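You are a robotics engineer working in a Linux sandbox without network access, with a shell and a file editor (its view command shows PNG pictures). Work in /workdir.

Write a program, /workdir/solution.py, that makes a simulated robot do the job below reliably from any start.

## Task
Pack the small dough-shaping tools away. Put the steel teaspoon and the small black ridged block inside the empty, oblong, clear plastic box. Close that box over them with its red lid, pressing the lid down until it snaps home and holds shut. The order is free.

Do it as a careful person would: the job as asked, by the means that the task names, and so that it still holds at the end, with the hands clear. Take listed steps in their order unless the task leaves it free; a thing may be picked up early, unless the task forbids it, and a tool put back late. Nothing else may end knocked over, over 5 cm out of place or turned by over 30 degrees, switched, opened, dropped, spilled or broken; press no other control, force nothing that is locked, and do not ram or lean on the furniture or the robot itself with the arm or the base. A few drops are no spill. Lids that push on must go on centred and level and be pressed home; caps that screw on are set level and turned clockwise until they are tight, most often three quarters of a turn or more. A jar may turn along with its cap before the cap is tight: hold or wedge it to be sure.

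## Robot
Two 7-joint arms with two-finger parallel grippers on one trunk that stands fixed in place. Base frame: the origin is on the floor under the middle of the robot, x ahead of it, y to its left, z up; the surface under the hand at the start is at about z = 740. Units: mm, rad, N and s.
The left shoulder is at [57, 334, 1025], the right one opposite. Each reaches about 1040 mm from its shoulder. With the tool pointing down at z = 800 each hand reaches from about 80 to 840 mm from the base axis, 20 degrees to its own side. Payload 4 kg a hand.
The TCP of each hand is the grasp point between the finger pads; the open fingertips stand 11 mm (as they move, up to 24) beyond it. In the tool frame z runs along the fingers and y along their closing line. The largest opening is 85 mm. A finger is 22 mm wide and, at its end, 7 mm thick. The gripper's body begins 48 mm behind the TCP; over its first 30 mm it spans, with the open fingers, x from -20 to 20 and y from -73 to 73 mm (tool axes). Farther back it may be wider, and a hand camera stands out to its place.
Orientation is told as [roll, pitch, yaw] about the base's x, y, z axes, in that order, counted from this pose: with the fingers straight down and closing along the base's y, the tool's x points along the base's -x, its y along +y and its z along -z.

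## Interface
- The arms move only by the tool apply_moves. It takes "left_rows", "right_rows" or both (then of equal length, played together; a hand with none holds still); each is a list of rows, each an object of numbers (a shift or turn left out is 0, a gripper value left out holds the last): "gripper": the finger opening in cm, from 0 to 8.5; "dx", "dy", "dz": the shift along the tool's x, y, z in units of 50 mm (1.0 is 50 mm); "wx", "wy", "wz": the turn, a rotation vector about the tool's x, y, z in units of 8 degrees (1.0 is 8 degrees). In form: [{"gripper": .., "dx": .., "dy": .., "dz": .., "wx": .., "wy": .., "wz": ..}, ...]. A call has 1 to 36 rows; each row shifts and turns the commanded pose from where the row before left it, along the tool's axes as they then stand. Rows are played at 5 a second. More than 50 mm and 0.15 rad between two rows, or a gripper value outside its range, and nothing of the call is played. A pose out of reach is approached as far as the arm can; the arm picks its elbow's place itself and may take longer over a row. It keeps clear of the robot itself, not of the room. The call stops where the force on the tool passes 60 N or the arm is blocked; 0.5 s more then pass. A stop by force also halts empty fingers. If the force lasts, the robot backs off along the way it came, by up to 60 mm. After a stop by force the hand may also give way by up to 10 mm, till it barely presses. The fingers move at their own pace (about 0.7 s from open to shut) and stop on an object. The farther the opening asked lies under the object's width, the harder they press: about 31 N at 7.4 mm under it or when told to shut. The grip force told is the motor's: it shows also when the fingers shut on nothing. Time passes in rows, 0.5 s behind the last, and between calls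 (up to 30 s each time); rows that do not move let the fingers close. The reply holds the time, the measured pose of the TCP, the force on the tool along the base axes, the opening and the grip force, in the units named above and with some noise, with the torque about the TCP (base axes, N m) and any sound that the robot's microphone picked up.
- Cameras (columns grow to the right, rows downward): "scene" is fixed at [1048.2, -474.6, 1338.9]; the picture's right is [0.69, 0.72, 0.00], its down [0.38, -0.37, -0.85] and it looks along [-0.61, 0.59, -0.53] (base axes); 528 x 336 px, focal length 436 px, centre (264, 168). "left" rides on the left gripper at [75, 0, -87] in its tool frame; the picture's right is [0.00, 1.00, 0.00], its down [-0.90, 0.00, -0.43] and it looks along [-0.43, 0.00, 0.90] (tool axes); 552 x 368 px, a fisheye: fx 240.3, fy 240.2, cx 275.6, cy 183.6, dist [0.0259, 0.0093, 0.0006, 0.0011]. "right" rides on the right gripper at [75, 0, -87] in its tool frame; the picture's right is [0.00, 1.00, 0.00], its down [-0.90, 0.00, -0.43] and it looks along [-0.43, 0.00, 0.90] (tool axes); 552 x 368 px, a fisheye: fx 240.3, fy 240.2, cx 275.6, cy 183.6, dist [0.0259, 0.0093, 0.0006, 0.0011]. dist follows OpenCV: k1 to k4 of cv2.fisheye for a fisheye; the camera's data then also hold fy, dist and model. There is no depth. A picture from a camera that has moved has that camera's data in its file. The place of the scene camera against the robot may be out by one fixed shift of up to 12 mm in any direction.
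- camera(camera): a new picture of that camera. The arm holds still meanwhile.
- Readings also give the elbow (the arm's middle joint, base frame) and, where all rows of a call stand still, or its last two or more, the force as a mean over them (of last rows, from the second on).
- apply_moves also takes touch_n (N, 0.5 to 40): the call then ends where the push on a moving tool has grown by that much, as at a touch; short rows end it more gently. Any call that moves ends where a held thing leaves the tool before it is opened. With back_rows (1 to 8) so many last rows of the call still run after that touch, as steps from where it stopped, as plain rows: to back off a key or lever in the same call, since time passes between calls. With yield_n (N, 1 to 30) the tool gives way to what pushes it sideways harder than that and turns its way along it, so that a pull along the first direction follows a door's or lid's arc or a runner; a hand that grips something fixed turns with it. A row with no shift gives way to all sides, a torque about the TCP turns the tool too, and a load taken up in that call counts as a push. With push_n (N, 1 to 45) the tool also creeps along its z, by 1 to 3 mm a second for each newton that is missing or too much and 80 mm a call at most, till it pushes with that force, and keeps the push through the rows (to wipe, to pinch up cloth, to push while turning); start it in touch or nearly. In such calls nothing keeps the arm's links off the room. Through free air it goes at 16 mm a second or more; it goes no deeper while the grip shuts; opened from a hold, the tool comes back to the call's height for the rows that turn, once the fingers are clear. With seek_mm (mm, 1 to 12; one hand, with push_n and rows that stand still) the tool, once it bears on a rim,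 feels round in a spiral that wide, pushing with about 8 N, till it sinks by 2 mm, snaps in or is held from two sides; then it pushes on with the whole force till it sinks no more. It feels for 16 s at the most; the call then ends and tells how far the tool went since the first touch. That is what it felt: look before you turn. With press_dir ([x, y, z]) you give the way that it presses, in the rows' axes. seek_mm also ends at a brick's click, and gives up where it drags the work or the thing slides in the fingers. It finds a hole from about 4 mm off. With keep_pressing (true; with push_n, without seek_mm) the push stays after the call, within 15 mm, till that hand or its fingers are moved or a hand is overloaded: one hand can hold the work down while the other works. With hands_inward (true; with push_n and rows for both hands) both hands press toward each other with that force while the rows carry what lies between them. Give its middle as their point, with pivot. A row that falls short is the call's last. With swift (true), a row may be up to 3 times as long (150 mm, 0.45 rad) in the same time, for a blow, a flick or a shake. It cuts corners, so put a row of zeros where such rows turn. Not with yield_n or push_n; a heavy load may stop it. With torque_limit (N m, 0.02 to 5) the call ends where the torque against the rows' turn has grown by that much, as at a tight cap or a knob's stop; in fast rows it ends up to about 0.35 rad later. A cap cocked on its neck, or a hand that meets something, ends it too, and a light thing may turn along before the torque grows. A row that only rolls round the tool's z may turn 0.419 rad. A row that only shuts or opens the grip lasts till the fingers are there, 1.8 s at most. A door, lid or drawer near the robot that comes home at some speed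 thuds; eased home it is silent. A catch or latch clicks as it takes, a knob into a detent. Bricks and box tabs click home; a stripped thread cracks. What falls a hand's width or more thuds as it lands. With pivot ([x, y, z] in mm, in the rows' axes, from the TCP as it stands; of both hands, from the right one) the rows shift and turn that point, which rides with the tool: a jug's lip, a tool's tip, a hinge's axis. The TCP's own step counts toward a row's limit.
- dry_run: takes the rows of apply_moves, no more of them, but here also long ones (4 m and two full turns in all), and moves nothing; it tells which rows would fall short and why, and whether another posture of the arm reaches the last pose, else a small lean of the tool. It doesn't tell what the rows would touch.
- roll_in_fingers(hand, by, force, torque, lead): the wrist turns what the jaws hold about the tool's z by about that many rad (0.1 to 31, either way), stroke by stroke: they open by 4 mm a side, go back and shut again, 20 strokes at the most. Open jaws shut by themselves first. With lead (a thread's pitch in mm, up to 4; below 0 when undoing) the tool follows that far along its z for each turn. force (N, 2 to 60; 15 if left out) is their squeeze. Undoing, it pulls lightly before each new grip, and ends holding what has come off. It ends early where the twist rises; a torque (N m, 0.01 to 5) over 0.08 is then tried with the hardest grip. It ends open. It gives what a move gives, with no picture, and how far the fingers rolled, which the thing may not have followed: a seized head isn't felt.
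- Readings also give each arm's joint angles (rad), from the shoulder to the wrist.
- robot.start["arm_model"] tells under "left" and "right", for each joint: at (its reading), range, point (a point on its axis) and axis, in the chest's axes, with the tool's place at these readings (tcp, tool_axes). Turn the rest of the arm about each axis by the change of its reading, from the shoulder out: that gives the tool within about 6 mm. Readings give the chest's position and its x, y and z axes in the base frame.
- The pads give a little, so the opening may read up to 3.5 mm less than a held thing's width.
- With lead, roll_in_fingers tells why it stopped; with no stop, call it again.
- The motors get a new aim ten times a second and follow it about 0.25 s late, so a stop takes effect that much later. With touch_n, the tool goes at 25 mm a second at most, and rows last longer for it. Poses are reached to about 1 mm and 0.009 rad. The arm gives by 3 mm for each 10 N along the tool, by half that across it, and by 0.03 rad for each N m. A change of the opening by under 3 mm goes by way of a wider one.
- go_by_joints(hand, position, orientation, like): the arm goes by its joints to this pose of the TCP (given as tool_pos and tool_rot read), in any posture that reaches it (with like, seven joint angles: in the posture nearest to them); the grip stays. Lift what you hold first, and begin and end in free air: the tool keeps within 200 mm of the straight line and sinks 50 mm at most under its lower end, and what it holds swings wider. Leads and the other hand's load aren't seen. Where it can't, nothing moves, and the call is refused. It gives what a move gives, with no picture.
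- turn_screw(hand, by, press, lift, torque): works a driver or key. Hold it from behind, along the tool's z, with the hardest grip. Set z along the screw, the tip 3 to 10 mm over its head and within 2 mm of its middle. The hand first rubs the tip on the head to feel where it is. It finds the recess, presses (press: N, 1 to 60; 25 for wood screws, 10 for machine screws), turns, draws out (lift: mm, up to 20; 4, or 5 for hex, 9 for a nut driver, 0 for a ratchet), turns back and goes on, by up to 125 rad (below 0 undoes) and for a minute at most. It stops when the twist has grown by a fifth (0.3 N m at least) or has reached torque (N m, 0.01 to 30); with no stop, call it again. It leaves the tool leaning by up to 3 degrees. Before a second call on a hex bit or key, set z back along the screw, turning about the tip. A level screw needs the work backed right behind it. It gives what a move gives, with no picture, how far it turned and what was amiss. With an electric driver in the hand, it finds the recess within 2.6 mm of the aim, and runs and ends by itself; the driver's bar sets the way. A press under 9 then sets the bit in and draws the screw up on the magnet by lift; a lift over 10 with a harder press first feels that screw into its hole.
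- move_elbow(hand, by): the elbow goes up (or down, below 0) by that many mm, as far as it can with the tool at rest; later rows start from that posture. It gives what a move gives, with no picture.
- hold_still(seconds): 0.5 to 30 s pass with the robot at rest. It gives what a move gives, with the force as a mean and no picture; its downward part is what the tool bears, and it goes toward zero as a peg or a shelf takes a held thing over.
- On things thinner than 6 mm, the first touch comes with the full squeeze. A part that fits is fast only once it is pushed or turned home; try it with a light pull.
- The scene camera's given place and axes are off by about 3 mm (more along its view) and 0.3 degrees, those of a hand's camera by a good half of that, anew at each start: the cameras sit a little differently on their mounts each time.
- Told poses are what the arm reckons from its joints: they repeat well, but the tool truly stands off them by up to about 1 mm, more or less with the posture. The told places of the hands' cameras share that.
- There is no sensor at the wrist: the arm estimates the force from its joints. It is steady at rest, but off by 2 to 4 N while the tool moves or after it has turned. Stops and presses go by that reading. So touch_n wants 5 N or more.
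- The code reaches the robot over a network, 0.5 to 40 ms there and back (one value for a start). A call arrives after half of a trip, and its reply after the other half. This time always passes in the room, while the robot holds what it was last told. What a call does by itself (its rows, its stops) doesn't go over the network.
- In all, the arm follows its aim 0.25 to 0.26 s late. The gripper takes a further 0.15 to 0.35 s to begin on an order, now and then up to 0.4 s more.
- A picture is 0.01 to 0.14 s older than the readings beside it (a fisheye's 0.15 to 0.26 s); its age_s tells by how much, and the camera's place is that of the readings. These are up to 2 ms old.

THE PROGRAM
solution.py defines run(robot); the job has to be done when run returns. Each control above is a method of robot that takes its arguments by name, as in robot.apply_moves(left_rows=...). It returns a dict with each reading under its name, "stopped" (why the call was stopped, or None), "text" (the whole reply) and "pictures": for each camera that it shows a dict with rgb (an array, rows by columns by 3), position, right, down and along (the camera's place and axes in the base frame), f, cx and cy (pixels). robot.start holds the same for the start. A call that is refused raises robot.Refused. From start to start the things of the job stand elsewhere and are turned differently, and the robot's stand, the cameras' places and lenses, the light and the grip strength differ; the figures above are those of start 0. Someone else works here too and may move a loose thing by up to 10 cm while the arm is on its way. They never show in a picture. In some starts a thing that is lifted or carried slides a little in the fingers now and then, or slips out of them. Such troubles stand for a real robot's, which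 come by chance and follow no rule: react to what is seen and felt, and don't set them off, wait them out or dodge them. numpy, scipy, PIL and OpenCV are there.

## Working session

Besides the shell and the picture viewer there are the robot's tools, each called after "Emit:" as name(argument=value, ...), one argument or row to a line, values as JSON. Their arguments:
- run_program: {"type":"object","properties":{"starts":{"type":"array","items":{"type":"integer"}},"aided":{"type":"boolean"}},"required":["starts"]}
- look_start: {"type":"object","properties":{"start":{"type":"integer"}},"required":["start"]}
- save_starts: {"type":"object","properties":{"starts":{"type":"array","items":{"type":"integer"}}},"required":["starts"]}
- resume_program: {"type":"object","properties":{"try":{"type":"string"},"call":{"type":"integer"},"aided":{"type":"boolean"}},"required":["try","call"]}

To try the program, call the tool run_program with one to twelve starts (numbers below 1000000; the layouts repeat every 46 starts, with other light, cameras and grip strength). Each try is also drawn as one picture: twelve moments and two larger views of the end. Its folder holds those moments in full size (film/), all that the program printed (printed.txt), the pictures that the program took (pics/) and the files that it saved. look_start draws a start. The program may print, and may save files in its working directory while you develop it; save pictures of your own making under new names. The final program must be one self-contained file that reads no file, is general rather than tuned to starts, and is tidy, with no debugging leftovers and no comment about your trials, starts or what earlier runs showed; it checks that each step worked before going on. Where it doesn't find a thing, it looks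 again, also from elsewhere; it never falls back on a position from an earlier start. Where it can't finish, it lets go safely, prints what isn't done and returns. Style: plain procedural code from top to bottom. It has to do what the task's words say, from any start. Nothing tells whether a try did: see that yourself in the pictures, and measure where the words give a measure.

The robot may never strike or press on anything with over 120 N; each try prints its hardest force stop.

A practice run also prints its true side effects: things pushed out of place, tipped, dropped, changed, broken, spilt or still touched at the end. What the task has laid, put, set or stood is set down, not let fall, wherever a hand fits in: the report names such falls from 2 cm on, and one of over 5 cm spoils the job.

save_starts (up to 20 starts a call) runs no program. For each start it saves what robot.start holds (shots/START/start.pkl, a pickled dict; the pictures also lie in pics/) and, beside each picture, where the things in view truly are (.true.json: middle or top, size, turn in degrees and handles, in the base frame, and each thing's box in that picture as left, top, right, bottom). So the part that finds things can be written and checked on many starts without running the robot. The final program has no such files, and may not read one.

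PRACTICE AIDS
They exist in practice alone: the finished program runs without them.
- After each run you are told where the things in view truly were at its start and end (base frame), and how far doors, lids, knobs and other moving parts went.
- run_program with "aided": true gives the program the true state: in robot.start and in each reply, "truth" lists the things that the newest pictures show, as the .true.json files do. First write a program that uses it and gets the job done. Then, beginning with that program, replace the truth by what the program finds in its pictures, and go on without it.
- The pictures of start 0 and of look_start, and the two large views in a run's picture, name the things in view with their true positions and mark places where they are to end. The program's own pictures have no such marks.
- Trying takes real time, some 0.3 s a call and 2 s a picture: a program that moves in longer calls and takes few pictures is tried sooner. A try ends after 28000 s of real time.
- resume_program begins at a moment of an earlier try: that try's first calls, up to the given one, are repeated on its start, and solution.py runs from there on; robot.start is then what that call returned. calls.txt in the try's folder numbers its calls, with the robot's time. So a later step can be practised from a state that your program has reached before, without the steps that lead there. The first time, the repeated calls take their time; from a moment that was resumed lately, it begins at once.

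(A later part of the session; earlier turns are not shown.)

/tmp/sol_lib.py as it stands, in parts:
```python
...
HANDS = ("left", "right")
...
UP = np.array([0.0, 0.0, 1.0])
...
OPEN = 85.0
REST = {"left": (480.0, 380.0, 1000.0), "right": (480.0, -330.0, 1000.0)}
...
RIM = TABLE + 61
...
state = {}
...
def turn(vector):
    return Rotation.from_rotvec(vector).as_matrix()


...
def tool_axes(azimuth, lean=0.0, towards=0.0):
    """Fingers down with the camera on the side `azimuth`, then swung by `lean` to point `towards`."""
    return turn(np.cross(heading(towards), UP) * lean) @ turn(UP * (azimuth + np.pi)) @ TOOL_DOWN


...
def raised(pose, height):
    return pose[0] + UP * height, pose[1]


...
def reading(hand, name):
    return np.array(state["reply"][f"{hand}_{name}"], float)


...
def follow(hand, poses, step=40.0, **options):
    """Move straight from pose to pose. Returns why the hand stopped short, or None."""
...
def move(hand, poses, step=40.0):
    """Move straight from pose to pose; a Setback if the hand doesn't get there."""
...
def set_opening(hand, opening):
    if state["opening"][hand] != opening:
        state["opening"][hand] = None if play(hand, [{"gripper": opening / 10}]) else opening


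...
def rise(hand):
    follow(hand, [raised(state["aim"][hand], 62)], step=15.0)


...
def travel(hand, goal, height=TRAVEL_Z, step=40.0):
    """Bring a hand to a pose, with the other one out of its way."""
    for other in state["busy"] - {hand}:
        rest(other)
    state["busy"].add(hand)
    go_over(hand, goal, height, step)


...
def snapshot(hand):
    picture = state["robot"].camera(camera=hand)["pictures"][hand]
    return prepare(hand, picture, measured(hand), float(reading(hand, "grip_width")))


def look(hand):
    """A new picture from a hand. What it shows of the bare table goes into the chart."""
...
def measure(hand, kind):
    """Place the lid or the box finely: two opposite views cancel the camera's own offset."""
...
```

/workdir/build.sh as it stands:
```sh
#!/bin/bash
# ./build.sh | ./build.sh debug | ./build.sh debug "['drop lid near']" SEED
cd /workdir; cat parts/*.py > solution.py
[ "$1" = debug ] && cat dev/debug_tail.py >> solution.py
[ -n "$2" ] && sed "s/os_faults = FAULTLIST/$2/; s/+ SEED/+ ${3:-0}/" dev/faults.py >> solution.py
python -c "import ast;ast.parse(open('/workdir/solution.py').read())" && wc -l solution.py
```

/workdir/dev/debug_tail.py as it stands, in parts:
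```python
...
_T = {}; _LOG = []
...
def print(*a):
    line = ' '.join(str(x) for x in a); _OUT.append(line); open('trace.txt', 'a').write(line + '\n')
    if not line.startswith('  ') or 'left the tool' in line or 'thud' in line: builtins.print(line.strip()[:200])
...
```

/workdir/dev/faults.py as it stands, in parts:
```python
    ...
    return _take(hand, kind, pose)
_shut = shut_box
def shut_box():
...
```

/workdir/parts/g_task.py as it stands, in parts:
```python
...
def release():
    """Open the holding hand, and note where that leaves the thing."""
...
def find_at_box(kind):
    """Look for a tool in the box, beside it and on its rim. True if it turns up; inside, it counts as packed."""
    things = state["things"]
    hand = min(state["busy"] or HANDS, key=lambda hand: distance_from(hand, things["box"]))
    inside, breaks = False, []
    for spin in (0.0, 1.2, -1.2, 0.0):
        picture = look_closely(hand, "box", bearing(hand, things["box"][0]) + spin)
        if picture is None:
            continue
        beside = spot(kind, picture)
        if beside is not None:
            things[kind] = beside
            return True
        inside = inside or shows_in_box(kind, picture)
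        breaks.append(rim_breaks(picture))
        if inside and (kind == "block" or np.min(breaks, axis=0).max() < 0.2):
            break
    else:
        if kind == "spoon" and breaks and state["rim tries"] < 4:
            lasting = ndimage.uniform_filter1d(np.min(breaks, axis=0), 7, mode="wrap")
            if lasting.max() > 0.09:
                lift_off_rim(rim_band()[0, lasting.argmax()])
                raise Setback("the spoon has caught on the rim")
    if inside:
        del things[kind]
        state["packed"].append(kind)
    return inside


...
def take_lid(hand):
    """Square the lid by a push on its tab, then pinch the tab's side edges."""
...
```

```bash
cd /workdir && for r in $(ls -d runs/* | tail -5); do echo == $r; grep -v "spot lid\|spot box\|survey\|MEASURE\|in hand\|edge" $r/trace.txt | cut -c1-150 | awk '!(/spot spoon None/ && seen[$0 ~ /None/ ? $6 $7 $8 : NR]++)' | head -42; done
```

```text
== runs/036_start99
  #23 spot spoon None (true [626.0, 12.0, 792.0])
  #29 in box spoon False
  #29 rim breaks 0.21 at 204
  #31 in box spoon False
  #31 rim breaks 0.16 at 203
  #33 in box spoon False
  #33 rim breaks 0.10 at 203
  #35 in box spoon False
  #35 rim breaks 0.17 at 204
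  #35 rim plan [619.8  29.1 801. ] False ('left', array([619.8,  29.1, 826.9]))
  #40 touch_down None z 826.5 w 70.3
  #41 grip left spoon 0.0
  #42 released [array([620.6,  28.8, 826.7])]
While putting the spoon and the block in the box: the spoon has caught on the rim
  #52 spot spoon None (true [643.0, 56.0, 747.0])
  #56 spot spoon at [650.   55.7 747. ] yaw 160 err [ 7.  -0.3] -0.2 truez 747.0 tilt 13
  #56 rearrange ['spoon'] ('spoon', array([ 0., 75.,  0.]))
  #58 spot spoon at [642.4  54.5 747. ] yaw 161 err [-0.6 -1.5] 0.7 truez 747.0 tilt 13
  #58 rearrange ['spoon'] ('spoon', array([ 0., 75.,  0.]))
      #62 t=183.8 left stop=row 8 (left hand): TOUCH [] F=[-1.1, 1.0, 2.5] w=0.0
  #62 touch_down -3.836352085016756 z 763.4 w 0.0
  #62 touch spoon left lean 0
  #68 spot spoon None (true [717.0, 96.0, 747.0])
  #70 spot spoon at [716.3  95.9 747. ] yaw 158 err [-0.7 -0.1] -0.0 truez 747.0 tilt 0
  #70 shifted spoon [ 0. 75.  0.] box shift [0. 0. 0.]
  #70 plan spoon ('left', 0.0, 1, 1)
  #72 spot spoon at [718.   96.1 747. ] yaw 158 err [1.  0.1] -0.4 truez 747.0 tilt 0
  #76 touch_down None z 765.6 w 36.0
  #77 grip left spoon 6.3
  #83 touch_down None z 780.4 w 6.3
  #84 released [array([649.4, -40.9, 780.4])]
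  #88 spot spoon None (true [649.0, -41.0, 757.0])
  #88 in box spoon True
  #88 rim breaks 0.05 at 92
      #101 t=247.8 right stop=row 4 (right hand): TOUCH [] F=[2.1, -1.0, 3.5] w=39.9
  #101 touch_down 17.488060034754767 z 786.3 w 39.9
While shutting the box: the fingers met something beside the lid
  #119 touch_down None z 768.1 w 39.5
  #123 grip right lid 50.0
      #134 t=309.3 right stop=row 3 (right hand): TOUCH [] F=[0.2, -2.0, -0.2] w=50.0
  #134 touch_down -3.2671467393143985 z 808.9 w 50.0
  #135 released [array([605.4,  34.8, 808.9])]
== runs/037_start100
  #24 spot spoon None (true [649.0, 266.0, 786.0])
  #30 in box spoon False
  #30 rim breaks 0.98 at 144
  #32 in box spoon False
  #32 rim breaks 0.89 at 145
  #34 in box spoon False
  #34 rim breaks 0.16 at 151
  #36 in box spoon False
  #36 rim breaks 1.26 at 146
  #36 rim plan [610.9 278.5 801. ] False ('left', array([610.9, 278.5, 826.9]))
  #40 touch_down None z 826.8 w 70.4
  #41 grip left spoon 9.7
      #44 t=162.2 left stop=row 8 (left hand): TOUCH [] F=[-1.2, -0.1, 0.3] w=9.7
  #44 touch_down 56.85437353461964 z 822.8 w 9.7
  #45 released [array([741.9, 252.2, 822.9])]
While putting the spoon and the block in the box: the spoon has caught on the rim
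  #55 spot spoon at [756.8 205.3 747. ] yaw 72 err [-1.2  0.3] 2.8 truez 747.0 tilt 13
  #55 plan spoon ('left', 0.0, 0, 1)
  #57 spot spoon at [758.  205.2 747. ] yaw 71 err [-0.   0.2] 1.8 truez 747.0 tilt 13
  #61 touch_down None z 766.5 w 36.4
  #62 grip left spoon 6.4
  #68 touch_down None z 780.7 w 6.4
  #69 released [array([580.4, 253.1, 780.7])]
  #73 spot spoon None (true [582.0, 251.0, 760.0])
  #73 in box spoon True
  #73 rim breaks 0.07 at 22
  #73 rearrange ['lid'] ('lid', array([-60.,  60.,   0.]))
  #76 rearrange ['lid'] ('lid', array([-60.,  60.,   0.]))
      #80 t=217.6 right stop=row 8 (right hand): TOUCH [] F=[0.1, -0.3, 2.0] w=40.0
  #80 touch_down 1.3582890270257622 z 782.5 w 40.0
  #80 touch lid right lean 0
  #86 shifted lid [-60.  60.   0.] box shift [0. 0. 0.]
  #99 touch_down None z 769.1 w 40.0
  #103 grip left lid 50.0
      #114 t=277.9 left stop=row 3 (left hand): TOUCH [] F=[0.4, 0.6, -0.6] w=50.0
  #114 touch_down -1.926150611792309 z 809.9 w 50.0
  #115 released [array([523.2, 317.8, 809.8])]
      #124 t=291.7 left stop=row 8 (left hand): TOUCH [] F=[-0.3, -0.9, 3.0] w=0.0
  #124 touch_down -1.9363520850167788 z 828.8 w 0.0
  #124 touch lid left lean 0
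      #125 t=292.8 left stop= ['heard: snap'] F=[-3.1, 0.4, 15.1] w=0.0
END clock 296.4 calls 127 cpu 20
== runs/038_start110
  #23 spot spoon None (true [716.0, -35.0, 776.0])
  #29 in box spoon True
  #29 rim breaks 0.32 at 211
  #31 rim breaks 0.44 at 210
  #33 rim breaks 0.23 at 212
  #35 rim breaks 0.18 at 211
  #47 touch_down None z 767.6 w 40.4
  #51 grip right lid 49.9
      #62 t=231.7 right stop=row 3 (right hand): TOUCH [] F=[0.2, 1.5, 0.5] w=49.9
  #62 touch_down -4.148071525330806 z 808.5 w 49.9
  #63 released [array([625.7, -76.8, 808.1])]
      #72 t=244.7 right stop=row 8 (right hand): TOUCH [] F=[0.6, 0.7, 1.2] w=0.0
  #72 touch_down -1.744634760637723 z 829.7 w 0.0
  #72 touch lid right lean 4
      #74 t=246.7 right stop= ['heard: snap'] F=[-2.3, -1.7, 15.7] w=0.0
END clock 251.2 calls 76 cpu 14
== runs/039_start112
  #24 spot spoon None (true [667.0, 111.0, 786.0])
  #30 in box spoon False
  #30 rim breaks 0.50 at 206
  #32 in box spoon False
  #32 rim breaks 0.27 at 205
  #34 in box spoon False
  #34 rim breaks 0.58 at 205
  #36 in box spoon False
  #36 rim breaks 0.44 at 205
  #36 rim plan [669.9  83.4 801. ] False ('left', array([669.9,  83.4, 826.9]))
  #40 touch_down None z 825.6 w 70.4
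  #41 grip left spoon 8.4
  #44 touch_down None z 764.7 w 8.4
  #45 released [array([691.7, 170.2, 765.2])]
While putting the spoon and the block in the box: the spoon has caught on the rim
  #55 spot spoon at [654.8 170.3 747. ] yaw 179 err [-3.2 -0.7] -1.1 truez 747.0 tilt 5
  #55 plan spoon ('left', 0.0, 1, 1)
  #57 spot spoon at [656.6 167.9 747. ] yaw 179 err [-1.4 -3.1] -0.8 truez 747.0 tilt 5
  #61 touch_down None z 764.2 w 36.4
  #62 grip left spoon 6.4
  #68 touch_down None z 780.3 w 6.4
  #69 released [array([690.6,  11.8, 780.4])]
  #73 spot spoon None (true [690.0, 13.0, 757.0])
  #73 in box spoon True
  #73 rim breaks 0.08 at 78
  #86 touch_down None z 769.3 w 40.0
  #90 grip right lid 50.0
      #101 t=352.9 right stop=row 3 (right hand): TOUCH [] F=[-1.3, 2.3, -0.4] w=50.0
  #101 touch_down -2.32221725464683 z 810.2 w 50.0
  #102 released [array([720.1, -68.5, 809.5])]
      #111 t=370.4 left stop=row 8 (left hand): TOUCH [] F=[-0.4, 2.1, 0.1] w=0.0
  #111 touch_down -2.1363520850167106 z 828.6 w 0.0
  #111 touch lid left lean 0
      #113 t=372.4 left stop= ['heard: snap'] F=[-3.7, 3.7, 15.5] w=0.0
END clock 377.3 calls 115 cpu 18
== runs/040_start113
  #24 spot spoon None (true [620.0, 184.0, 786.0])
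  #30 in box spoon False
  #30 rim breaks 0.49 at 175
  #32 in box spoon True
  #32 rim breaks 1.02 at 174
  #34 rim breaks 0.77 at 176
  #36 rim breaks 0.56 at 175
  #36 rim plan [641.5 153.1 801. ] False ('left', array([641.5, 153.1, 826.9]))
  #40 touch_down None z 827.5 w 70.4
      #41 t=211.2 left stop=row 1 (left hand): the held thing left the tool [] F=[1.5, 1.3, -1.3] w=0.0
  #41 grip left spoon 0.0
  #42 released [array([641.6, 153.7, 825.3])]
While putting the spoon and the block in the box: the spoon has caught on the rim
  #52 spot spoon at [666.9 211.3 747. ] yaw 165 err [3.9 1.3] 1.7 truez 748.0 tilt 176
  #52 rearrange ['spoon'] ('spoon', array([30., 30.,  0.]))
  #54 spot spoon at [668.3 210.3 747. ] yaw 163 err [5.3 0.3] -0.3 truez 748.0 tilt 176
  #54 rearrange ['spoon'] ('spoon', array([30., 30.,  0.]))
      #58 t=238.1 left stop=row 5 (left hand): TOUCH [] F=[-0.3, -0.7, 0.6] w=0.0
  #58 touch_down 8.663057214358332 z 778.2 w 0.0
  #58 touch spoon left lean 20
  #64 spot spoon at [696.  238.9 747. ] yaw 162 err [ 4.  -0.1] 0.3 truez 748.0 tilt 176
  #64 shifted spoon [30. 30.  0.] box shift [0. 0. 0.]
  #64 plan spoon ('left', 0.0, 1, 1)
  #66 spot spoon at [697.1 238.4 747. ] yaw 163 err [ 5.1 -0.6] 1.1 truez 748.0 tilt 176
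  #70 touch_down None z 765.4 w 36.3
  #71 grip left spoon 6.9
      #77 t=263.9 left stop=row 12 (left hand): TOUCH [] F=[-0.8, 1.3, 1.3] w=6.9
  #77 touch_down -2.245626465380269 z 781.7 w 6.9
  #78 released [array([608.9,  96.1, 781.9])]
  #82 spot spoon None (true [609.0, 101.0, 764.0])
  #82 in box spoon True
  #82 rim breaks 0.07 at 178
  #95 touch_down None z 768.3 w 40.0
  #99 grip right lid 49.9
      #110 t=323.6 right stop=row 3 (right hand): TOUCH [] F=[-0.6, -0.7, 0.8] w=49.9
  #110 touch_down -0.33945082235754853 z 812.2 w 49.9
  #111 released [array([616.9,  15.7, 812.5])]
      #120 t=339.9 left stop=row 8 (left hand): TOUCH [] F=[-2.0, -0.4, 1.2] w=0.0
  #120 touch_down -1.7363520850167333 z 829.0 w 0.0
  #120 touch lid left lean 0
      #121 t=341.1 left stop= ['heard: snap'] F=[-4.7, 0.7, 11.4] w=0.0
END clock 345.1 calls 123 cpu 20
```

```bash
cd /workdir && tail -32 runs/036_start99/trace.txt | cut -c1-170
```

```text
  #88 in box spoon True
  #88 rim breaks 0.05 at 92
  #91 spot box at [651.4 -43.1 801. ] yaw 120 err [ 1.4 -2.1] -0.5 truez 770.0 tilt 0
  #93 spot box at [648.4 -38.6 801. ] yaw 119 err [-1.6  2.4] -0.6 truez 770.0 tilt 0
  #93 MEASURE right box at [649.9 -40.8 801. ] yaw 119 err [-0.1  0.2] -0.6 truez 770.0 tilt 0
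  #95 spot lid at [ 680.1 -267.3  753. ] yaw -90 err [0.1 2.7] -0.2 truez 753.0 tilt 3
  #97 spot lid at [ 680.9 -273.2  753. ] yaw -90 err [ 0.9 -3.2] -0.2 truez 753.0 tilt 3
  #97 MEASURE right lid at [ 680.5 -270.3  753. ] yaw -90 err [ 0.5 -0.3] -0.2 truez 753.0 tilt 3
      #101 t=247.8 right stop=row 4 (right hand): TOUCH [] F=[2.1, -1.0, 3.5] w=39.9
  #101 touch_down 17.488060034754767 z 786.3 w 39.9
While shutting the box: the fingers met something beside the lid
  #105 spot lid at [ 682.8 -269.9  753. ] yaw -90 err [2.8 0.1] -0.0 truez 753.0 tilt 3
  #107 spot box at [652.8 -39.6 801. ] yaw 119 err [2.8 1.4] -0.6 truez 770.0 tilt 0
  #109 spot box at [648.6 -38.6 801. ] yaw 119 err [-1.4  2.4] -0.7 truez 770.0 tilt 0
  #111 spot box at [652.  -43.6 801. ] yaw 120 err [ 2.  -2.6] -0.5 truez 770.0 tilt 0
  #111 MEASURE right box at [650.3 -41.1 801. ] yaw 119 err [ 0.3 -0.1] -0.6 truez 770.0 tilt 0
  #113 spot lid at [ 681.4 -272.2  753. ] yaw -90 err [ 1.4 -2.2] -0.1 truez 753.0 tilt 3
  #115 spot lid at [ 679.4 -267.9  753. ] yaw -90 err [-0.6  2.1] -0.1 truez 753.0 tilt 3
  #115 MEASURE right lid at [ 680.4 -270.   753. ] yaw -90 err [ 0.4 -0. ] -0.1 truez 753.0 tilt 3
  #119 touch_down None z 768.1 w 39.5
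  #123 grip right lid 50.0
  #124 in hand [94.6 -0.6  6.5] [ 0.2  0.6 -0. ] F [ 1.7  0.1 -0.1] dz 0.1 lid z 756.3 lid at [ 679.8 -278.3  756.3] yaw -90 err [-0.2 -2.3] 0.0 truez 753.0 tilt 3
  #127 spot box at [653.8 -42.1 801. ] yaw 119 err [ 3.8 -1.1] -0.7 truez 770.0 tilt 0
  #129 in hand [95.1 -0.7  6.7] [-0.7  0.4  0. ] F [ 1.8 -2.2 -1.9] dz -0.5 lid z 892.2 lid at [633.8 -14.3 892.2] yaw -61 err [ 0.8 -0.3] -0.6 truez 888.0 tilt 22
      #134 t=309.3 right stop=row 3 (right hand): TOUCH [] F=[0.2, -2.0, -0.2] w=50.0
  #134 touch_down -3.2671467393143985 z 808.9 w 50.0
  #135 released [array([605.4,  34.8, 808.9])]
  #140 spot lid at [654.3 -43.7 801. ] yaw -60 err [2.3 2.3] -0.0 truez 801.0 tilt 0
      #145 t=329.2 left stop=row 7 (left hand): TOUCH ['heard: snap'] F=[-0.3, -0.2, 1.1] w=0.0
  #145 touch_down -2.2363520850167333 z 828.5 w 0.0
  #145 touch lid left lean 0
END clock 335.5 calls 148 cpu 21
```

View /workdir/runs/036_start99/film.png

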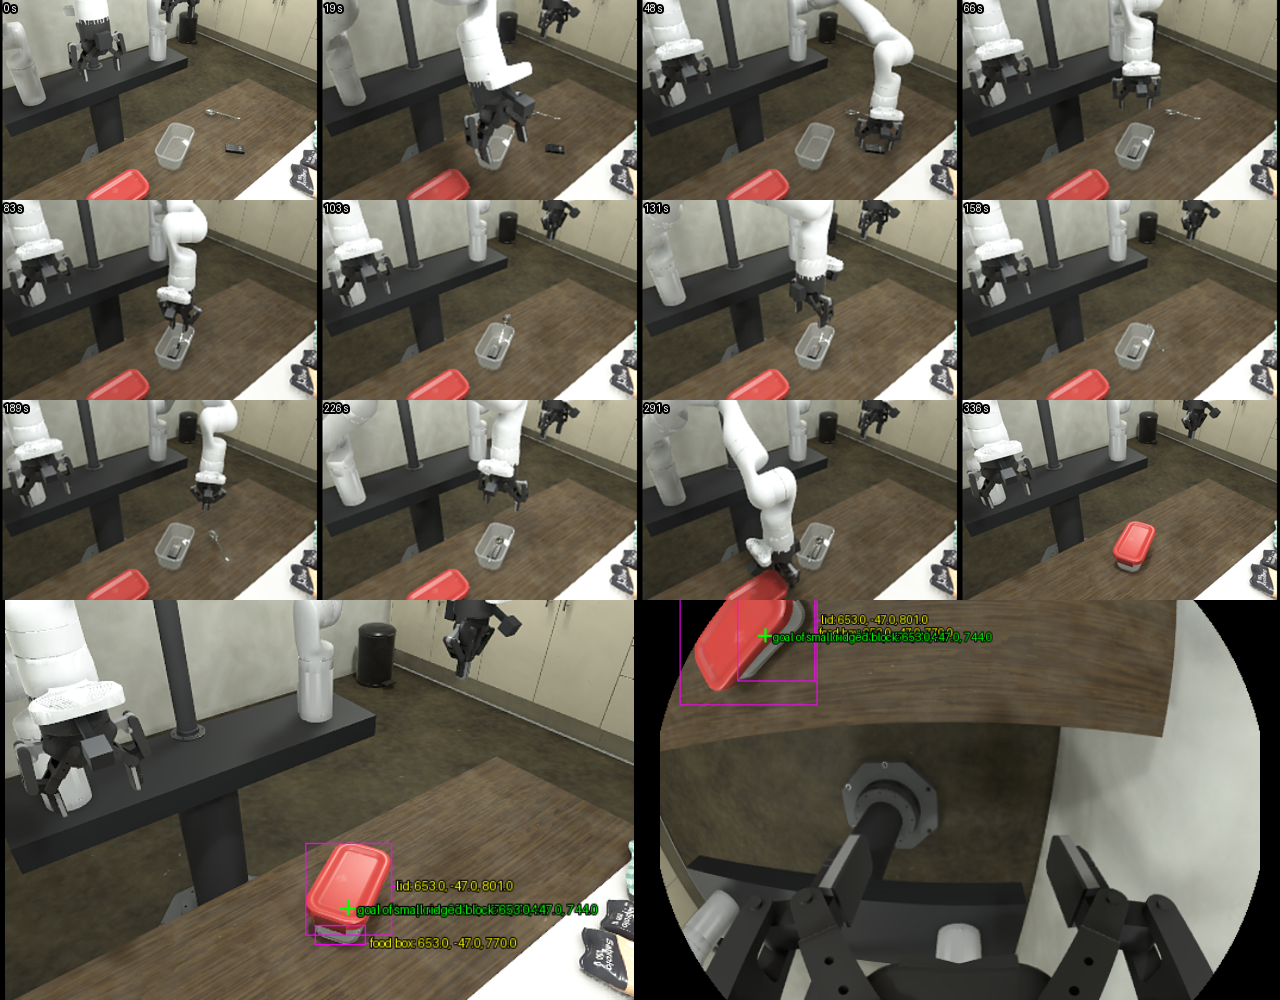

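```bash
cd /workdir && tail -8 runs/036_start99/calls.txt; cat > solution.py <<'EOF'
import numpy as np
def run(robot):
    def show(tag, r):
        p = robot.camera(camera="left")
        lid = [t for t in p.get("truth") or [] if t["name"] == "lid"]
        print(tag, r["left_tool_pos"], r["left_contact_force"], [l for l in r["text"].split("\n") if "heard" in l], lid and {k: lid[0][k] for k in ("centre", "tilt", "foot_top_z")})
    show("start", robot.hold_still(seconds=0.5))
    for i in range(7):
        show(f"down {4*(i+1)}", robot.apply_moves(left_rows=[{"dz": 0.04}] * 2 + [{}] * 2))
    show("up", robot.apply_moves(left_rows=[{"dz": -0.3}] * 6))
EOF
```

```text
185 321.1 s apply_moves
186 324.7 s apply_moves
187 326.4 s apply_moves
188 327.2 s apply_moves
189 329.2 s apply_moves
190 330.4 s apply_moves
191 331.9 s apply_moves
192 335.5 s apply_moves
```

Emit:
resume_program(
  try="036_start99",
  call=189,
  aided=true,
)

```text
start 99: the program ran to its end; ended at 341 s after 18 calls; force stops 0; side effects: none; picture: runs/041_start99/film.png
truly, at the start (base frame, mm): teaspoon middle [617.0, 229.0, 747.0], turned -143.0 degrees; food box top [650.0, -41.0, 744.0], turned 119.0 degrees; small ridged block middle [762.0, 125.0, 746.0], turned -136.0 degrees; food box middle [650.0, -41.0, 770.0], turned 119.0 degrees; lid middle [680.0, -270.0, 753.0], turned -90.0 degrees
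truly, at the end (base frame, mm): food box middle [653.0, -47.0, 770.0], turned 120.0 degrees; lid middle [653.0, -46.0, 801.0], turned -60.0 degrees; salt bag middle [987.0, 195.0, 756.0], turned -62.0 degrees
start [654.4, -43.0, 828.4] [-0.2, -0.3, 0.5] [] {'centre': [652.0, -46.0, 801.0], 'tilt': 0, 'foot_top_z': [792.0, 809.0]}
down 4 [654.5, -43.1, 828.3] [-1.3, 0.2, 4.9] [] {'centre': [652.0, -46.0, 801.0], 'tilt': 0, 'foot_top_z': [792.0, 809.0]}
down 8 [655.4, -43.7, 828.2] [-2.8, 1.4, 9.6] [] {'centre': [653.0, -46.0, 801.0], 'tilt': 0, 'foot_top_z': [792.0, 809.0]}
down 12 [655.6, -43.8, 828.1] [-3.6, 2.3, 13.7] [] {'centre': [653.0, -46.0, 801.0], 'tilt': 0, 'foot_top_z': [792.0, 809.0]}
down 16 [656.4, -44.0, 828.1] [-5.1, 3.2, 18.2] [] {'centre': [654.0, -47.0, 800.0], 'tilt': 0, 'foot_top_z': [792.0, 809.0]}
down 20 [656.7, -44.2, 828.1] [-5.6, 3.4, 22.7] [] {'centre': [654.0, -47.0, 800.0], 'tilt': 0, 'foot_top_z': [792.0, 809.0]}
down 24 [657.0, -44.5, 827.9] [-6.9, 4.3, 27.9] [] {'centre': [655.0, -47.0, 800.0], 'tilt': 0, 'foot_top_z': [792.0, 809.0]}
down 28 [657.4, -44.7, 827.9] [-6.8, 4.0, 32.6] [] {'centre': [655.0, -48.0, 800.0], 'tilt': 0, 'foot_top_z': [792.0, 809.0]}
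up [654.4, -42.8, 889.8] [1.0, -0.8, -0.3] [] {'centre': [653.0, -46.0, 801.0], 'tilt': 0, 'foot_top_z': [792.0, 809.0]}
```

```bash
cd /workdir && ./build.sh debug && cat >> solution.py <<'EOF'

def pack_tools():
    hand = "right"
    follow("left", [raised(state["aim"]["left"], 70)])
    measure(hand, "lid"); take_lid(hand)
    for dz in (5, 10, 15):
        move(hand, [raised(state["aim"][hand], dz)], step=3.0)
        snapshot(hand)
        print("LIFT", dz, reading(hand, "contact_force"), {k: (_T[k]["centre"], _T[k]["tilt"]) for k in ("lid", "food box") if k in _T})
    move(hand, [raised(state["aim"][hand], -30)], step=3.0); release(); rise(hand)
    return True
shut_box = return_box = lambda: True
def take_stock():
    state["opening"] = dict.fromkeys(HANDS)
    follow("left", [raised(state["aim"]["left"], 70)])
    state["things"]["lid"] = np.array([653., -46, RIM]), turn(UP * np.radians(-60))
    state["things"]["box"] = np.array([653., -46, RIM]), turn(UP * np.radians(-60))
    for h in HANDS: travel(h, (np.array(REST[h]) + [150, 0, 0], tool_axes(0.0))); set_opening(h, OPEN); look(h)
EOF
```

```text
1410 solution.py
```

Emit:
resume_program(
  try="036_start99",
  call=189,
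  aided=true,
)

```text
start 99: the program ran to its end; ended at 379 s after 32 calls; force stops 0; side effects: none; picture: runs/042_start99/film.png
truly, at the start (base frame, mm): teaspoon middle [617.0, 229.0, 747.0], turned -143.0 degrees; food box top [650.0, -41.0, 744.0], turned 119.0 degrees; small ridged block middle [762.0, 125.0, 746.0], turned -136.0 degrees; food box middle [650.0, -41.0, 770.0], turned 119.0 degrees; lid middle [680.0, -270.0, 753.0], turned -90.0 degrees
truly, at the end (base frame, mm): teaspoon middle [653.0, -50.0, 757.0], turned 119.0 degrees; food box middle [654.0, -50.0, 770.0], turned 119.0 degrees; lid middle [654.0, -49.0, 801.0], turned -61.0 degrees
LIFT 5 [-2.1  0.5 -1.5] {'lid': ([654.0, -49.0, 804.0], 0), 'food box': ([654.0, -50.0, 773.0], 0)}
LIFT 10 [-1.4 -1.2 -3.7] {'lid': ([654.0, -50.0, 814.0], 0), 'food box': ([654.0, -50.0, 784.0], 0)}
LIFT 15 [-1.1 -2.  -3.1] {'lid': ([654.0, -49.0, 830.0], 0), 'food box': ([654.0, -49.0, 799.0], 0)}
END clock 379.1 calls 32 cpu 1
```

```bash
cd /workdir && sed -i 's/np.min(breaks, axis=0).max() < 0.2/np.min(breaks, axis=0).max() < 0.15/' parts/g_task.py && python - <<'EOF'
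import re
s=open('/workdir/dev/faults.py').read()
s=s[:s.index('_shut = shut_box')]
open('/workdir/dev/faults.py','w').write(s)
EOF
./build.sh debug "['drop lid far','box off','drop block rim','drop spoon rim']" 3
```

```text
1462 solution.py
```

Emit:
run_program(
  starts=[71,72,73,74,75,94,95,96,98,101,102,103],
  aided=true,
)

```text
start 71: the program ran to its end; ended at 258 s after 139 calls; force stops 0; side effects: none; picture: runs/043_start71/film.png
truly, at the start (base frame, mm): teaspoon middle [679.0, 318.0, 747.0], turned -65.0 degrees; food box top [899.0, 42.0, 744.0], turned -9.0 degrees; small ridged block middle [789.0, 342.0, 746.0], turned 123.0 degrees; food box middle [899.0, 42.0, 770.0], turned -9.0 degrees; lid middle [680.0, -170.0, 753.0], turned -90.0 degrees
truly, at the end (base frame, mm): teaspoon middle [886.0, 44.0, 760.0], turned -11.0 degrees; food box middle [886.0, 45.0, 770.0], turned -12.0 degrees
FAULT #17 box off: box believed off by [ -4.4 -49.3   0. ] (own axes)
While putting the spoon and the block in the box: the box is not in the grip, which reads 0.0 mm
END clock 257.9 calls 139 cpu 31

start 72: the program ran to its end; ended at 340 s after 192 calls; force stops 0; side effects: none; picture: runs/043_start72/film.png
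truly, at the start (base frame, mm): teaspoon middle [628.0, 314.0, 747.0], turned 120.0 degrees; food box top [781.0, 137.0, 744.0], turned 56.0 degrees; small ridged block middle [719.0, 417.0, 746.0], turned -103.0 degrees; food box middle [781.0, 137.0, 770.0], turned 56.0 degrees; lid middle [680.0, -170.0, 753.0], turned -90.0 degrees
truly, at the end (base frame, mm): teaspoon middle [768.0, 133.0, 757.0], turned -122.0 degrees; food box middle [770.0, 132.0, 770.0], turned 58.0 degrees; lid middle [770.0, 132.0, 799.0], turned 58.0 degrees
While putting the spoon and the block in the box: the fingers landed on the block
FAULT #100 drop lid far at gap 108
While shutting the box: the right hand stopped short: the held thing left the tool (injected)
#130 t=237.4 right stop=row 8 (right hand): the held thing left the tool [] F=[-0.2, 0.7, 0.2] w=0.0
While shutting the box: the right hand stopped short: stopped in row 8 (right hand): the held thing left the tool; the commanded pose is now the measured one
END clock 339.8 calls 192 cpu 35

start 73: the program ran to its end; ended at 297 s after 176 calls; force stops 0; side effects: none; picture: runs/043_start73/film.png
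truly, at the start (base frame, mm): teaspoon middle [843.0, 165.0, 747.0], turned 44.0 degrees; food box top [710.0, -54.0, 744.0], turned 167.0 degrees; small ridged block middle [865.0, 281.0, 746.0], turned 126.0 degrees; food box middle [710.0, -54.0, 770.0], turned 167.0 degrees
truly, at the end (base frame, mm): teaspoon middle [717.0, -51.0, 751.0], turned -10.0 degrees; food box top [716.0, -53.0, 744.0], turned 167.0 degrees; small ridged block middle [712.0, -69.0, 755.0], turned -18.0 degrees; food box middle [716.0, -53.0, 770.0], turned 167.0 degrees; lid middle [716.0, -53.0, 799.0], turned -13.0 degrees
#65 t=119.7 left stop=row 18 (left hand): the held thing left the tool ['heard: thud'] F=[-0.4, -0.2, -0.9] w=0.0
While putting the spoon and the block in the box: the left hand stopped short: stopped in row 18 (left hand): the held thing left the tool; the commanded pose is now the measured one
FAULT #126 drop lid far at gap 83
While shutting the box: the right hand stopped short: the held thing left the tool (injected)
END clock 297.4 calls 176 cpu 30

start 74: the program ran to its end; ended at 325 s after 187 calls; force stops 0; side effects: none; picture: runs/043_start74/film.png
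truly, at the start (base frame, mm): teaspoon middle [684.0, 324.0, 747.0], turned -172.0 degrees; food box top [709.0, 134.0, 744.0], turned 154.0 degrees; small ridged block middle [819.0, 420.0, 746.0], turned -145.0 degrees; food box middle [709.0, 134.0, 770.0], turned 154.0 degrees
truly, at the end (base frame, mm): teaspoon middle [714.0, 133.0, 751.0], turned 155.0 degrees; food box top [714.0, 132.0, 744.0], turned 155.0 degrees; food box middle [714.0, 132.0, 770.0], turned 155.0 degrees; lid middle [714.0, 132.0, 799.0], turned -25.0 degrees
While putting the spoon and the block in the box: the block is not in the grip, which reads 0.0 mm
FAULT #42 drop spoon rim at gap -27
#43 t=83.4 left stop=row 7 (left hand): the held thing left the tool [] F=[-0.9, -1.2, 0.9] w=0.0
While putting the spoon and the block in the box: the left hand stopped short: the held thing left the tool (injected)
#138 t=238.0 left stop=row 7 (left hand): the held thing left the tool [] F=[-0.5, 1.1, 0.6] w=0.0
While shutting the box: the left hand stopped short: stopped in row 7 (left hand): the held thing left the tool; the commanded pose is now the measured one
END clock 324.6 calls 187 cpu 29

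start 75: the program ran to its end; ended at 799 s after 557 calls; force stops 0; side effects: food box was pushed out of place; picture: runs/043_start75/film.png
truly, at the start (base frame, mm): teaspoon middle [736.0, 141.0, 747.0], turned -51.0 degrees; food box top [866.0, -52.0, 744.0], turned 179.0 degrees; small ridged block middle [849.0, 108.0, 746.0], turned 42.0 degrees; food box middle [866.0, -52.0, 770.0], turned 179.0 degrees; lid middle [730.0, -270.0, 753.0], turned -90.0 degrees
truly, at the end (base frame, mm): teaspoon middle [670.0, -7.0, 751.0], turned 0.0 degrees; food box top [670.0, -6.0, 744.0], turned -178.0 degrees; small ridged block middle [660.0, 2.0, 759.0], turned -10.0 degrees; food box middle [670.0, -6.0, 770.0], turned -178.0 degrees; lid middle [730.0, -270.0, 753.0], turned -90.0 degrees
While putting the spoon and the block in the box: the box is not in the grip, which reads 0.0 mm
FAULT #87 drop block rim at gap -44
While putting the spoon and the block in the box: the left hand stopped short: the held thing left the tool (injected)
While putting the spoon and the block in the box: can't find the block
While putting the spoon and the block in the box: can't find the block
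While putting the spoon and the block in the box: can't find the block
While putting the spoon and the block in the box: can't find the block
While putting the spoon and the block in the box: can't find the block
While putting the spoon and the block in the box: can't find the block
While putting the spoon and the block in the box: can't find the block
While putting the spoon and the block in the box: can't find the block
Not done: putting the spoon and the block in the box; shutting the box; sliding the box back
END clock 799.1 calls 557 cpu 96

start 94: the program ran to its end; ended at 459 s after 258 calls; force stops 0; side effects: none; picture: runs/043_start94/film.png
truly, at the start (base frame, mm): teaspoon middle [796.0, 145.0, 747.0], turned -128.0 degrees; food box top [620.0, -25.0, 744.0], turned 106.0 degrees; small ridged block middle [871.0, -193.0, 746.0], turned -80.0 degrees; food box middle [620.0, -25.0, 770.0], turned 106.0 degrees; lid middle [730.0, -270.0, 753.0], turned -90.0 degrees
truly, at the end (base frame, mm): food box top [619.0, -19.0, 744.0], turned 107.0 degrees; small ridged block middle [633.0, -12.0, 757.0], turned -80.0 degrees; food box middle [619.0, -19.0, 770.0], turned 107.0 degrees; lid middle [619.0, -19.0, 799.0], turned 106.0 degrees
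#24 t=54.5 right stop=row 3 (right hand): the held thing left the tool [] F=[0.2, -1.0, 0.3] w=0.0
While putting the spoon and the block in the box: the right hand stopped short: stopped in row 3 (right hand): the held thing left the tool; the commanded pose is now the measured one
While putting the spoon and the block in the box: the spoon is not in the grip, which reads 0.0 mm
FAULT #63 drop spoon rim at gap -15
While putting the spoon and the block in the box: the left hand stopped short: the held thing left the tool (injected)
While putting the spoon and the block in the box: the block is out of sight
#185 t=322.8 right stop=row 8 (right hand): the held thing left the tool [] F=[-0.4, 0.2, -0.3] w=0.0
While shutting the box: the right hand stopped short: stopped in row 8 (right hand): the held thing left the tool; the commanded pose is now the measured one
#210 t=370.5 right stop=row 7 (right hand): the held thing left the tool [] F=[1.9, -0.3, 1.7] w=0.0
While shutting the box: the right hand stopped short: stopped in row 7 (right hand): the held thing left the tool; the commanded pose is now the measured one
END clock 459.1 calls 258 cpu 36

start 95: the program ran to its end; ended at 405 s after 219 calls; force stops 0; side effects: none; picture: runs/043_start95/film.png
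truly, at the start (base frame, mm): teaspoon middle [965.0, 156.0, 747.0], turned 156.0 degrees; food box top [803.0, 85.0, 744.0], turned -66.0 degrees; small ridged block middle [929.0, -10.0, 746.0], turned -98.0 degrees; food box middle [803.0, 85.0, 770.0], turned -66.0 degrees
truly, at the end (base frame, mm): food box middle [841.0, 154.0, 770.0], turned -66.0 degrees
While putting the spoon and the block in the box: the box is not in the grip, which reads 0.0 mm
FAULT #142 drop lid far at gap 80
While shutting the box: the right hand stopped short: the held thing left the tool (injected)
END clock 404.7 calls 219 cpu 36

start 96: the program ran to its end; ended at 474 s after 296 calls; force stops 0; side effects: none; picture: runs/043_start96/film.png
truly, at the start (base frame, mm): teaspoon middle [767.0, 465.0, 747.0], turned 56.0 degrees; food box top [729.0, 127.0, 744.0], turned -104.0 degrees; small ridged block middle [881.0, 311.0, 746.0], turned -75.0 degrees; food box middle [729.0, 127.0, 770.0], turned -104.0 degrees
truly, at the end (base frame, mm): teaspoon middle [734.0, 119.0, 751.0], turned -103.0 degrees; food box top [729.0, 120.0, 744.0], turned -103.0 degrees; food box middle [729.0, 120.0, 770.0], turned -103.0 degrees; lid middle [729.0, 120.0, 799.0], turned -103.0 degrees
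#23 t=51.5 left stop=row 7 (left hand): the held thing left the tool [] F=[0.4, 0.2, 2.7] w=0.0
While putting the spoon and the block in the box: the left hand stopped short: stopped in row 7 (left hand): the held thing left the tool; the commanded pose is now the measured one
FAULT #43 drop spoon rim at gap -3
#44 t=82.8 left stop=row 2 (left hand): the held thing left the tool [] F=[-0.9, 1.6, 0.6] w=0.0
While putting the spoon and the block in the box: the left hand stopped short: the held thing left the tool (injected)
While putting the spoon and the block in the box: the block is not in the grip, which reads 0.0 mm
END clock 474.1 calls 296 cpu 34

start 98: the program ran to its end; ended at 240 s after 131 calls; force stops 0; side effects: none; picture: runs/043_start98/film.png
truly, at the start (base frame, mm): teaspoon middle [619.0, 371.0, 747.0], turned 32.0 degrees; food box top [691.0, -1.0, 744.0], turned 140.0 degrees; small ridged block middle [913.0, 142.0, 746.0], turned -7.0 degrees; food box middle [691.0, -1.0, 770.0], turned 140.0 degrees
truly, at the end (base frame, mm): teaspoon middle [698.0, -4.0, 751.0], turned -41.0 degrees; food box top [698.0, -4.0, 744.0], turned 140.0 degrees; small ridged block middle [693.0, 18.0, 756.0], turned 150.0 degrees; food box middle [698.0, -4.0, 770.0], turned 140.0 degrees; lid middle [698.0, -4.0, 799.0], turned -40.0 degrees
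FAULT #81 drop lid far at gap 93
While shutting the box: the right hand stopped short: the held thing left the tool (injected)
END clock 239.6 calls 131 cpu 26

start 101: the program ran to its end; ended at 376 s after 214 calls; force stops 0; side effects: none; picture: runs/043_start101/film.png
truly, at the start (base frame, mm): teaspoon middle [747.0, 172.0, 747.0], turned 57.0 degrees; food box top [891.0, -56.0, 744.0], turned 41.0 degrees; small ridged block middle [936.0, 228.0, 746.0], turned 147.0 degrees; food box middle [891.0, -56.0, 770.0], turned 41.0 degrees
truly, at the end (base frame, mm): teaspoon middle [883.0, -54.0, 749.0], turned 41.0 degrees; food box top [883.0, -54.0, 744.0], turned 41.0 degrees; food box middle [883.0, -54.0, 770.0], turned 41.0 degrees
While putting the spoon and the block in the box: the spoon is not in the grip, which reads 0.0 mm
FAULT #69 drop spoon rim at gap 9
While putting the spoon and the block in the box: the left hand stopped short: the held thing left the tool (injected)
END clock 376.3 calls 214 cpu 33

start 102: the program ran to its end; ended at 359 s after 202 calls; force stops 0; side effects: none; picture: runs/043_start102/film.png
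truly, at the start (base frame, mm): teaspoon middle [669.0, 198.0, 747.0], turned 27.0 degrees; food box top [880.0, 148.0, 744.0], turned 8.0 degrees; small ridged block middle [702.0, 350.0, 746.0], turned -21.0 degrees; food box middle [880.0, 148.0, 770.0], turned 8.0 degrees; lid middle [730.0, -170.0, 753.0], turned -90.0 degrees
truly, at the end (base frame, mm): 
FAULT #16 box off: box believed off by [ 26.3 -21.3   0. ] (own axes)
While putting the spoon and the block in the box: the fingers landed on the box
While putting the spoon and the block in the box: the block is not in the grip, which reads 0.0 mm
#92 t=172.8 left stop=row 3 (left hand): the held thing left the tool [] F=[1.0, -0.3, -0.4] w=0.0
While putting the spoon and the block in the box: the left hand stopped short: stopped in row 3 (left hand): the held thing left the tool; the commanded pose is now the measured one
#140 t=251.3 right stop=row 7 (right hand): the held thing left the tool [] F=[-1.8, 2.2, 0.9] w=0.0
While shutting the box: the right hand stopped short: stopped in row 7 (right hand): the held thing left the tool; the commanded pose is now the measured one
END clock 358.7 calls 202 cpu 32

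start 103: the program ran to its end; ended at 286 s after 163 calls; force stops 0; side effects: none; picture: runs/043_start103/film.png
truly, at the start (base frame, mm): teaspoon middle [765.0, 337.0, 747.0], turned 101.0 degrees; food box top [721.0, -46.0, 744.0], turned -68.0 degrees; small ridged block middle [864.0, 223.0, 746.0], turned -116.0 degrees; food box middle [721.0, -46.0, 770.0], turned -68.0 degrees
truly, at the end (base frame, mm): teaspoon middle [717.0, -38.0, 757.0], turned 113.0 degrees; food box top [714.0, -39.0, 744.0], turned -68.0 degrees; small ridged block middle [727.0, -40.0, 750.0], turned -64.0 degrees; food box middle [714.0, -39.0, 770.0], turned -68.0 degrees; lid middle [714.0, -39.0, 799.0], turned 112.0 degrees
FAULT #40 drop spoon rim at gap -33
While putting the spoon and the block in the box: the left hand stopped short: the held thing left the tool (injected)
END clock 286.5 calls 163 cpu 26
```

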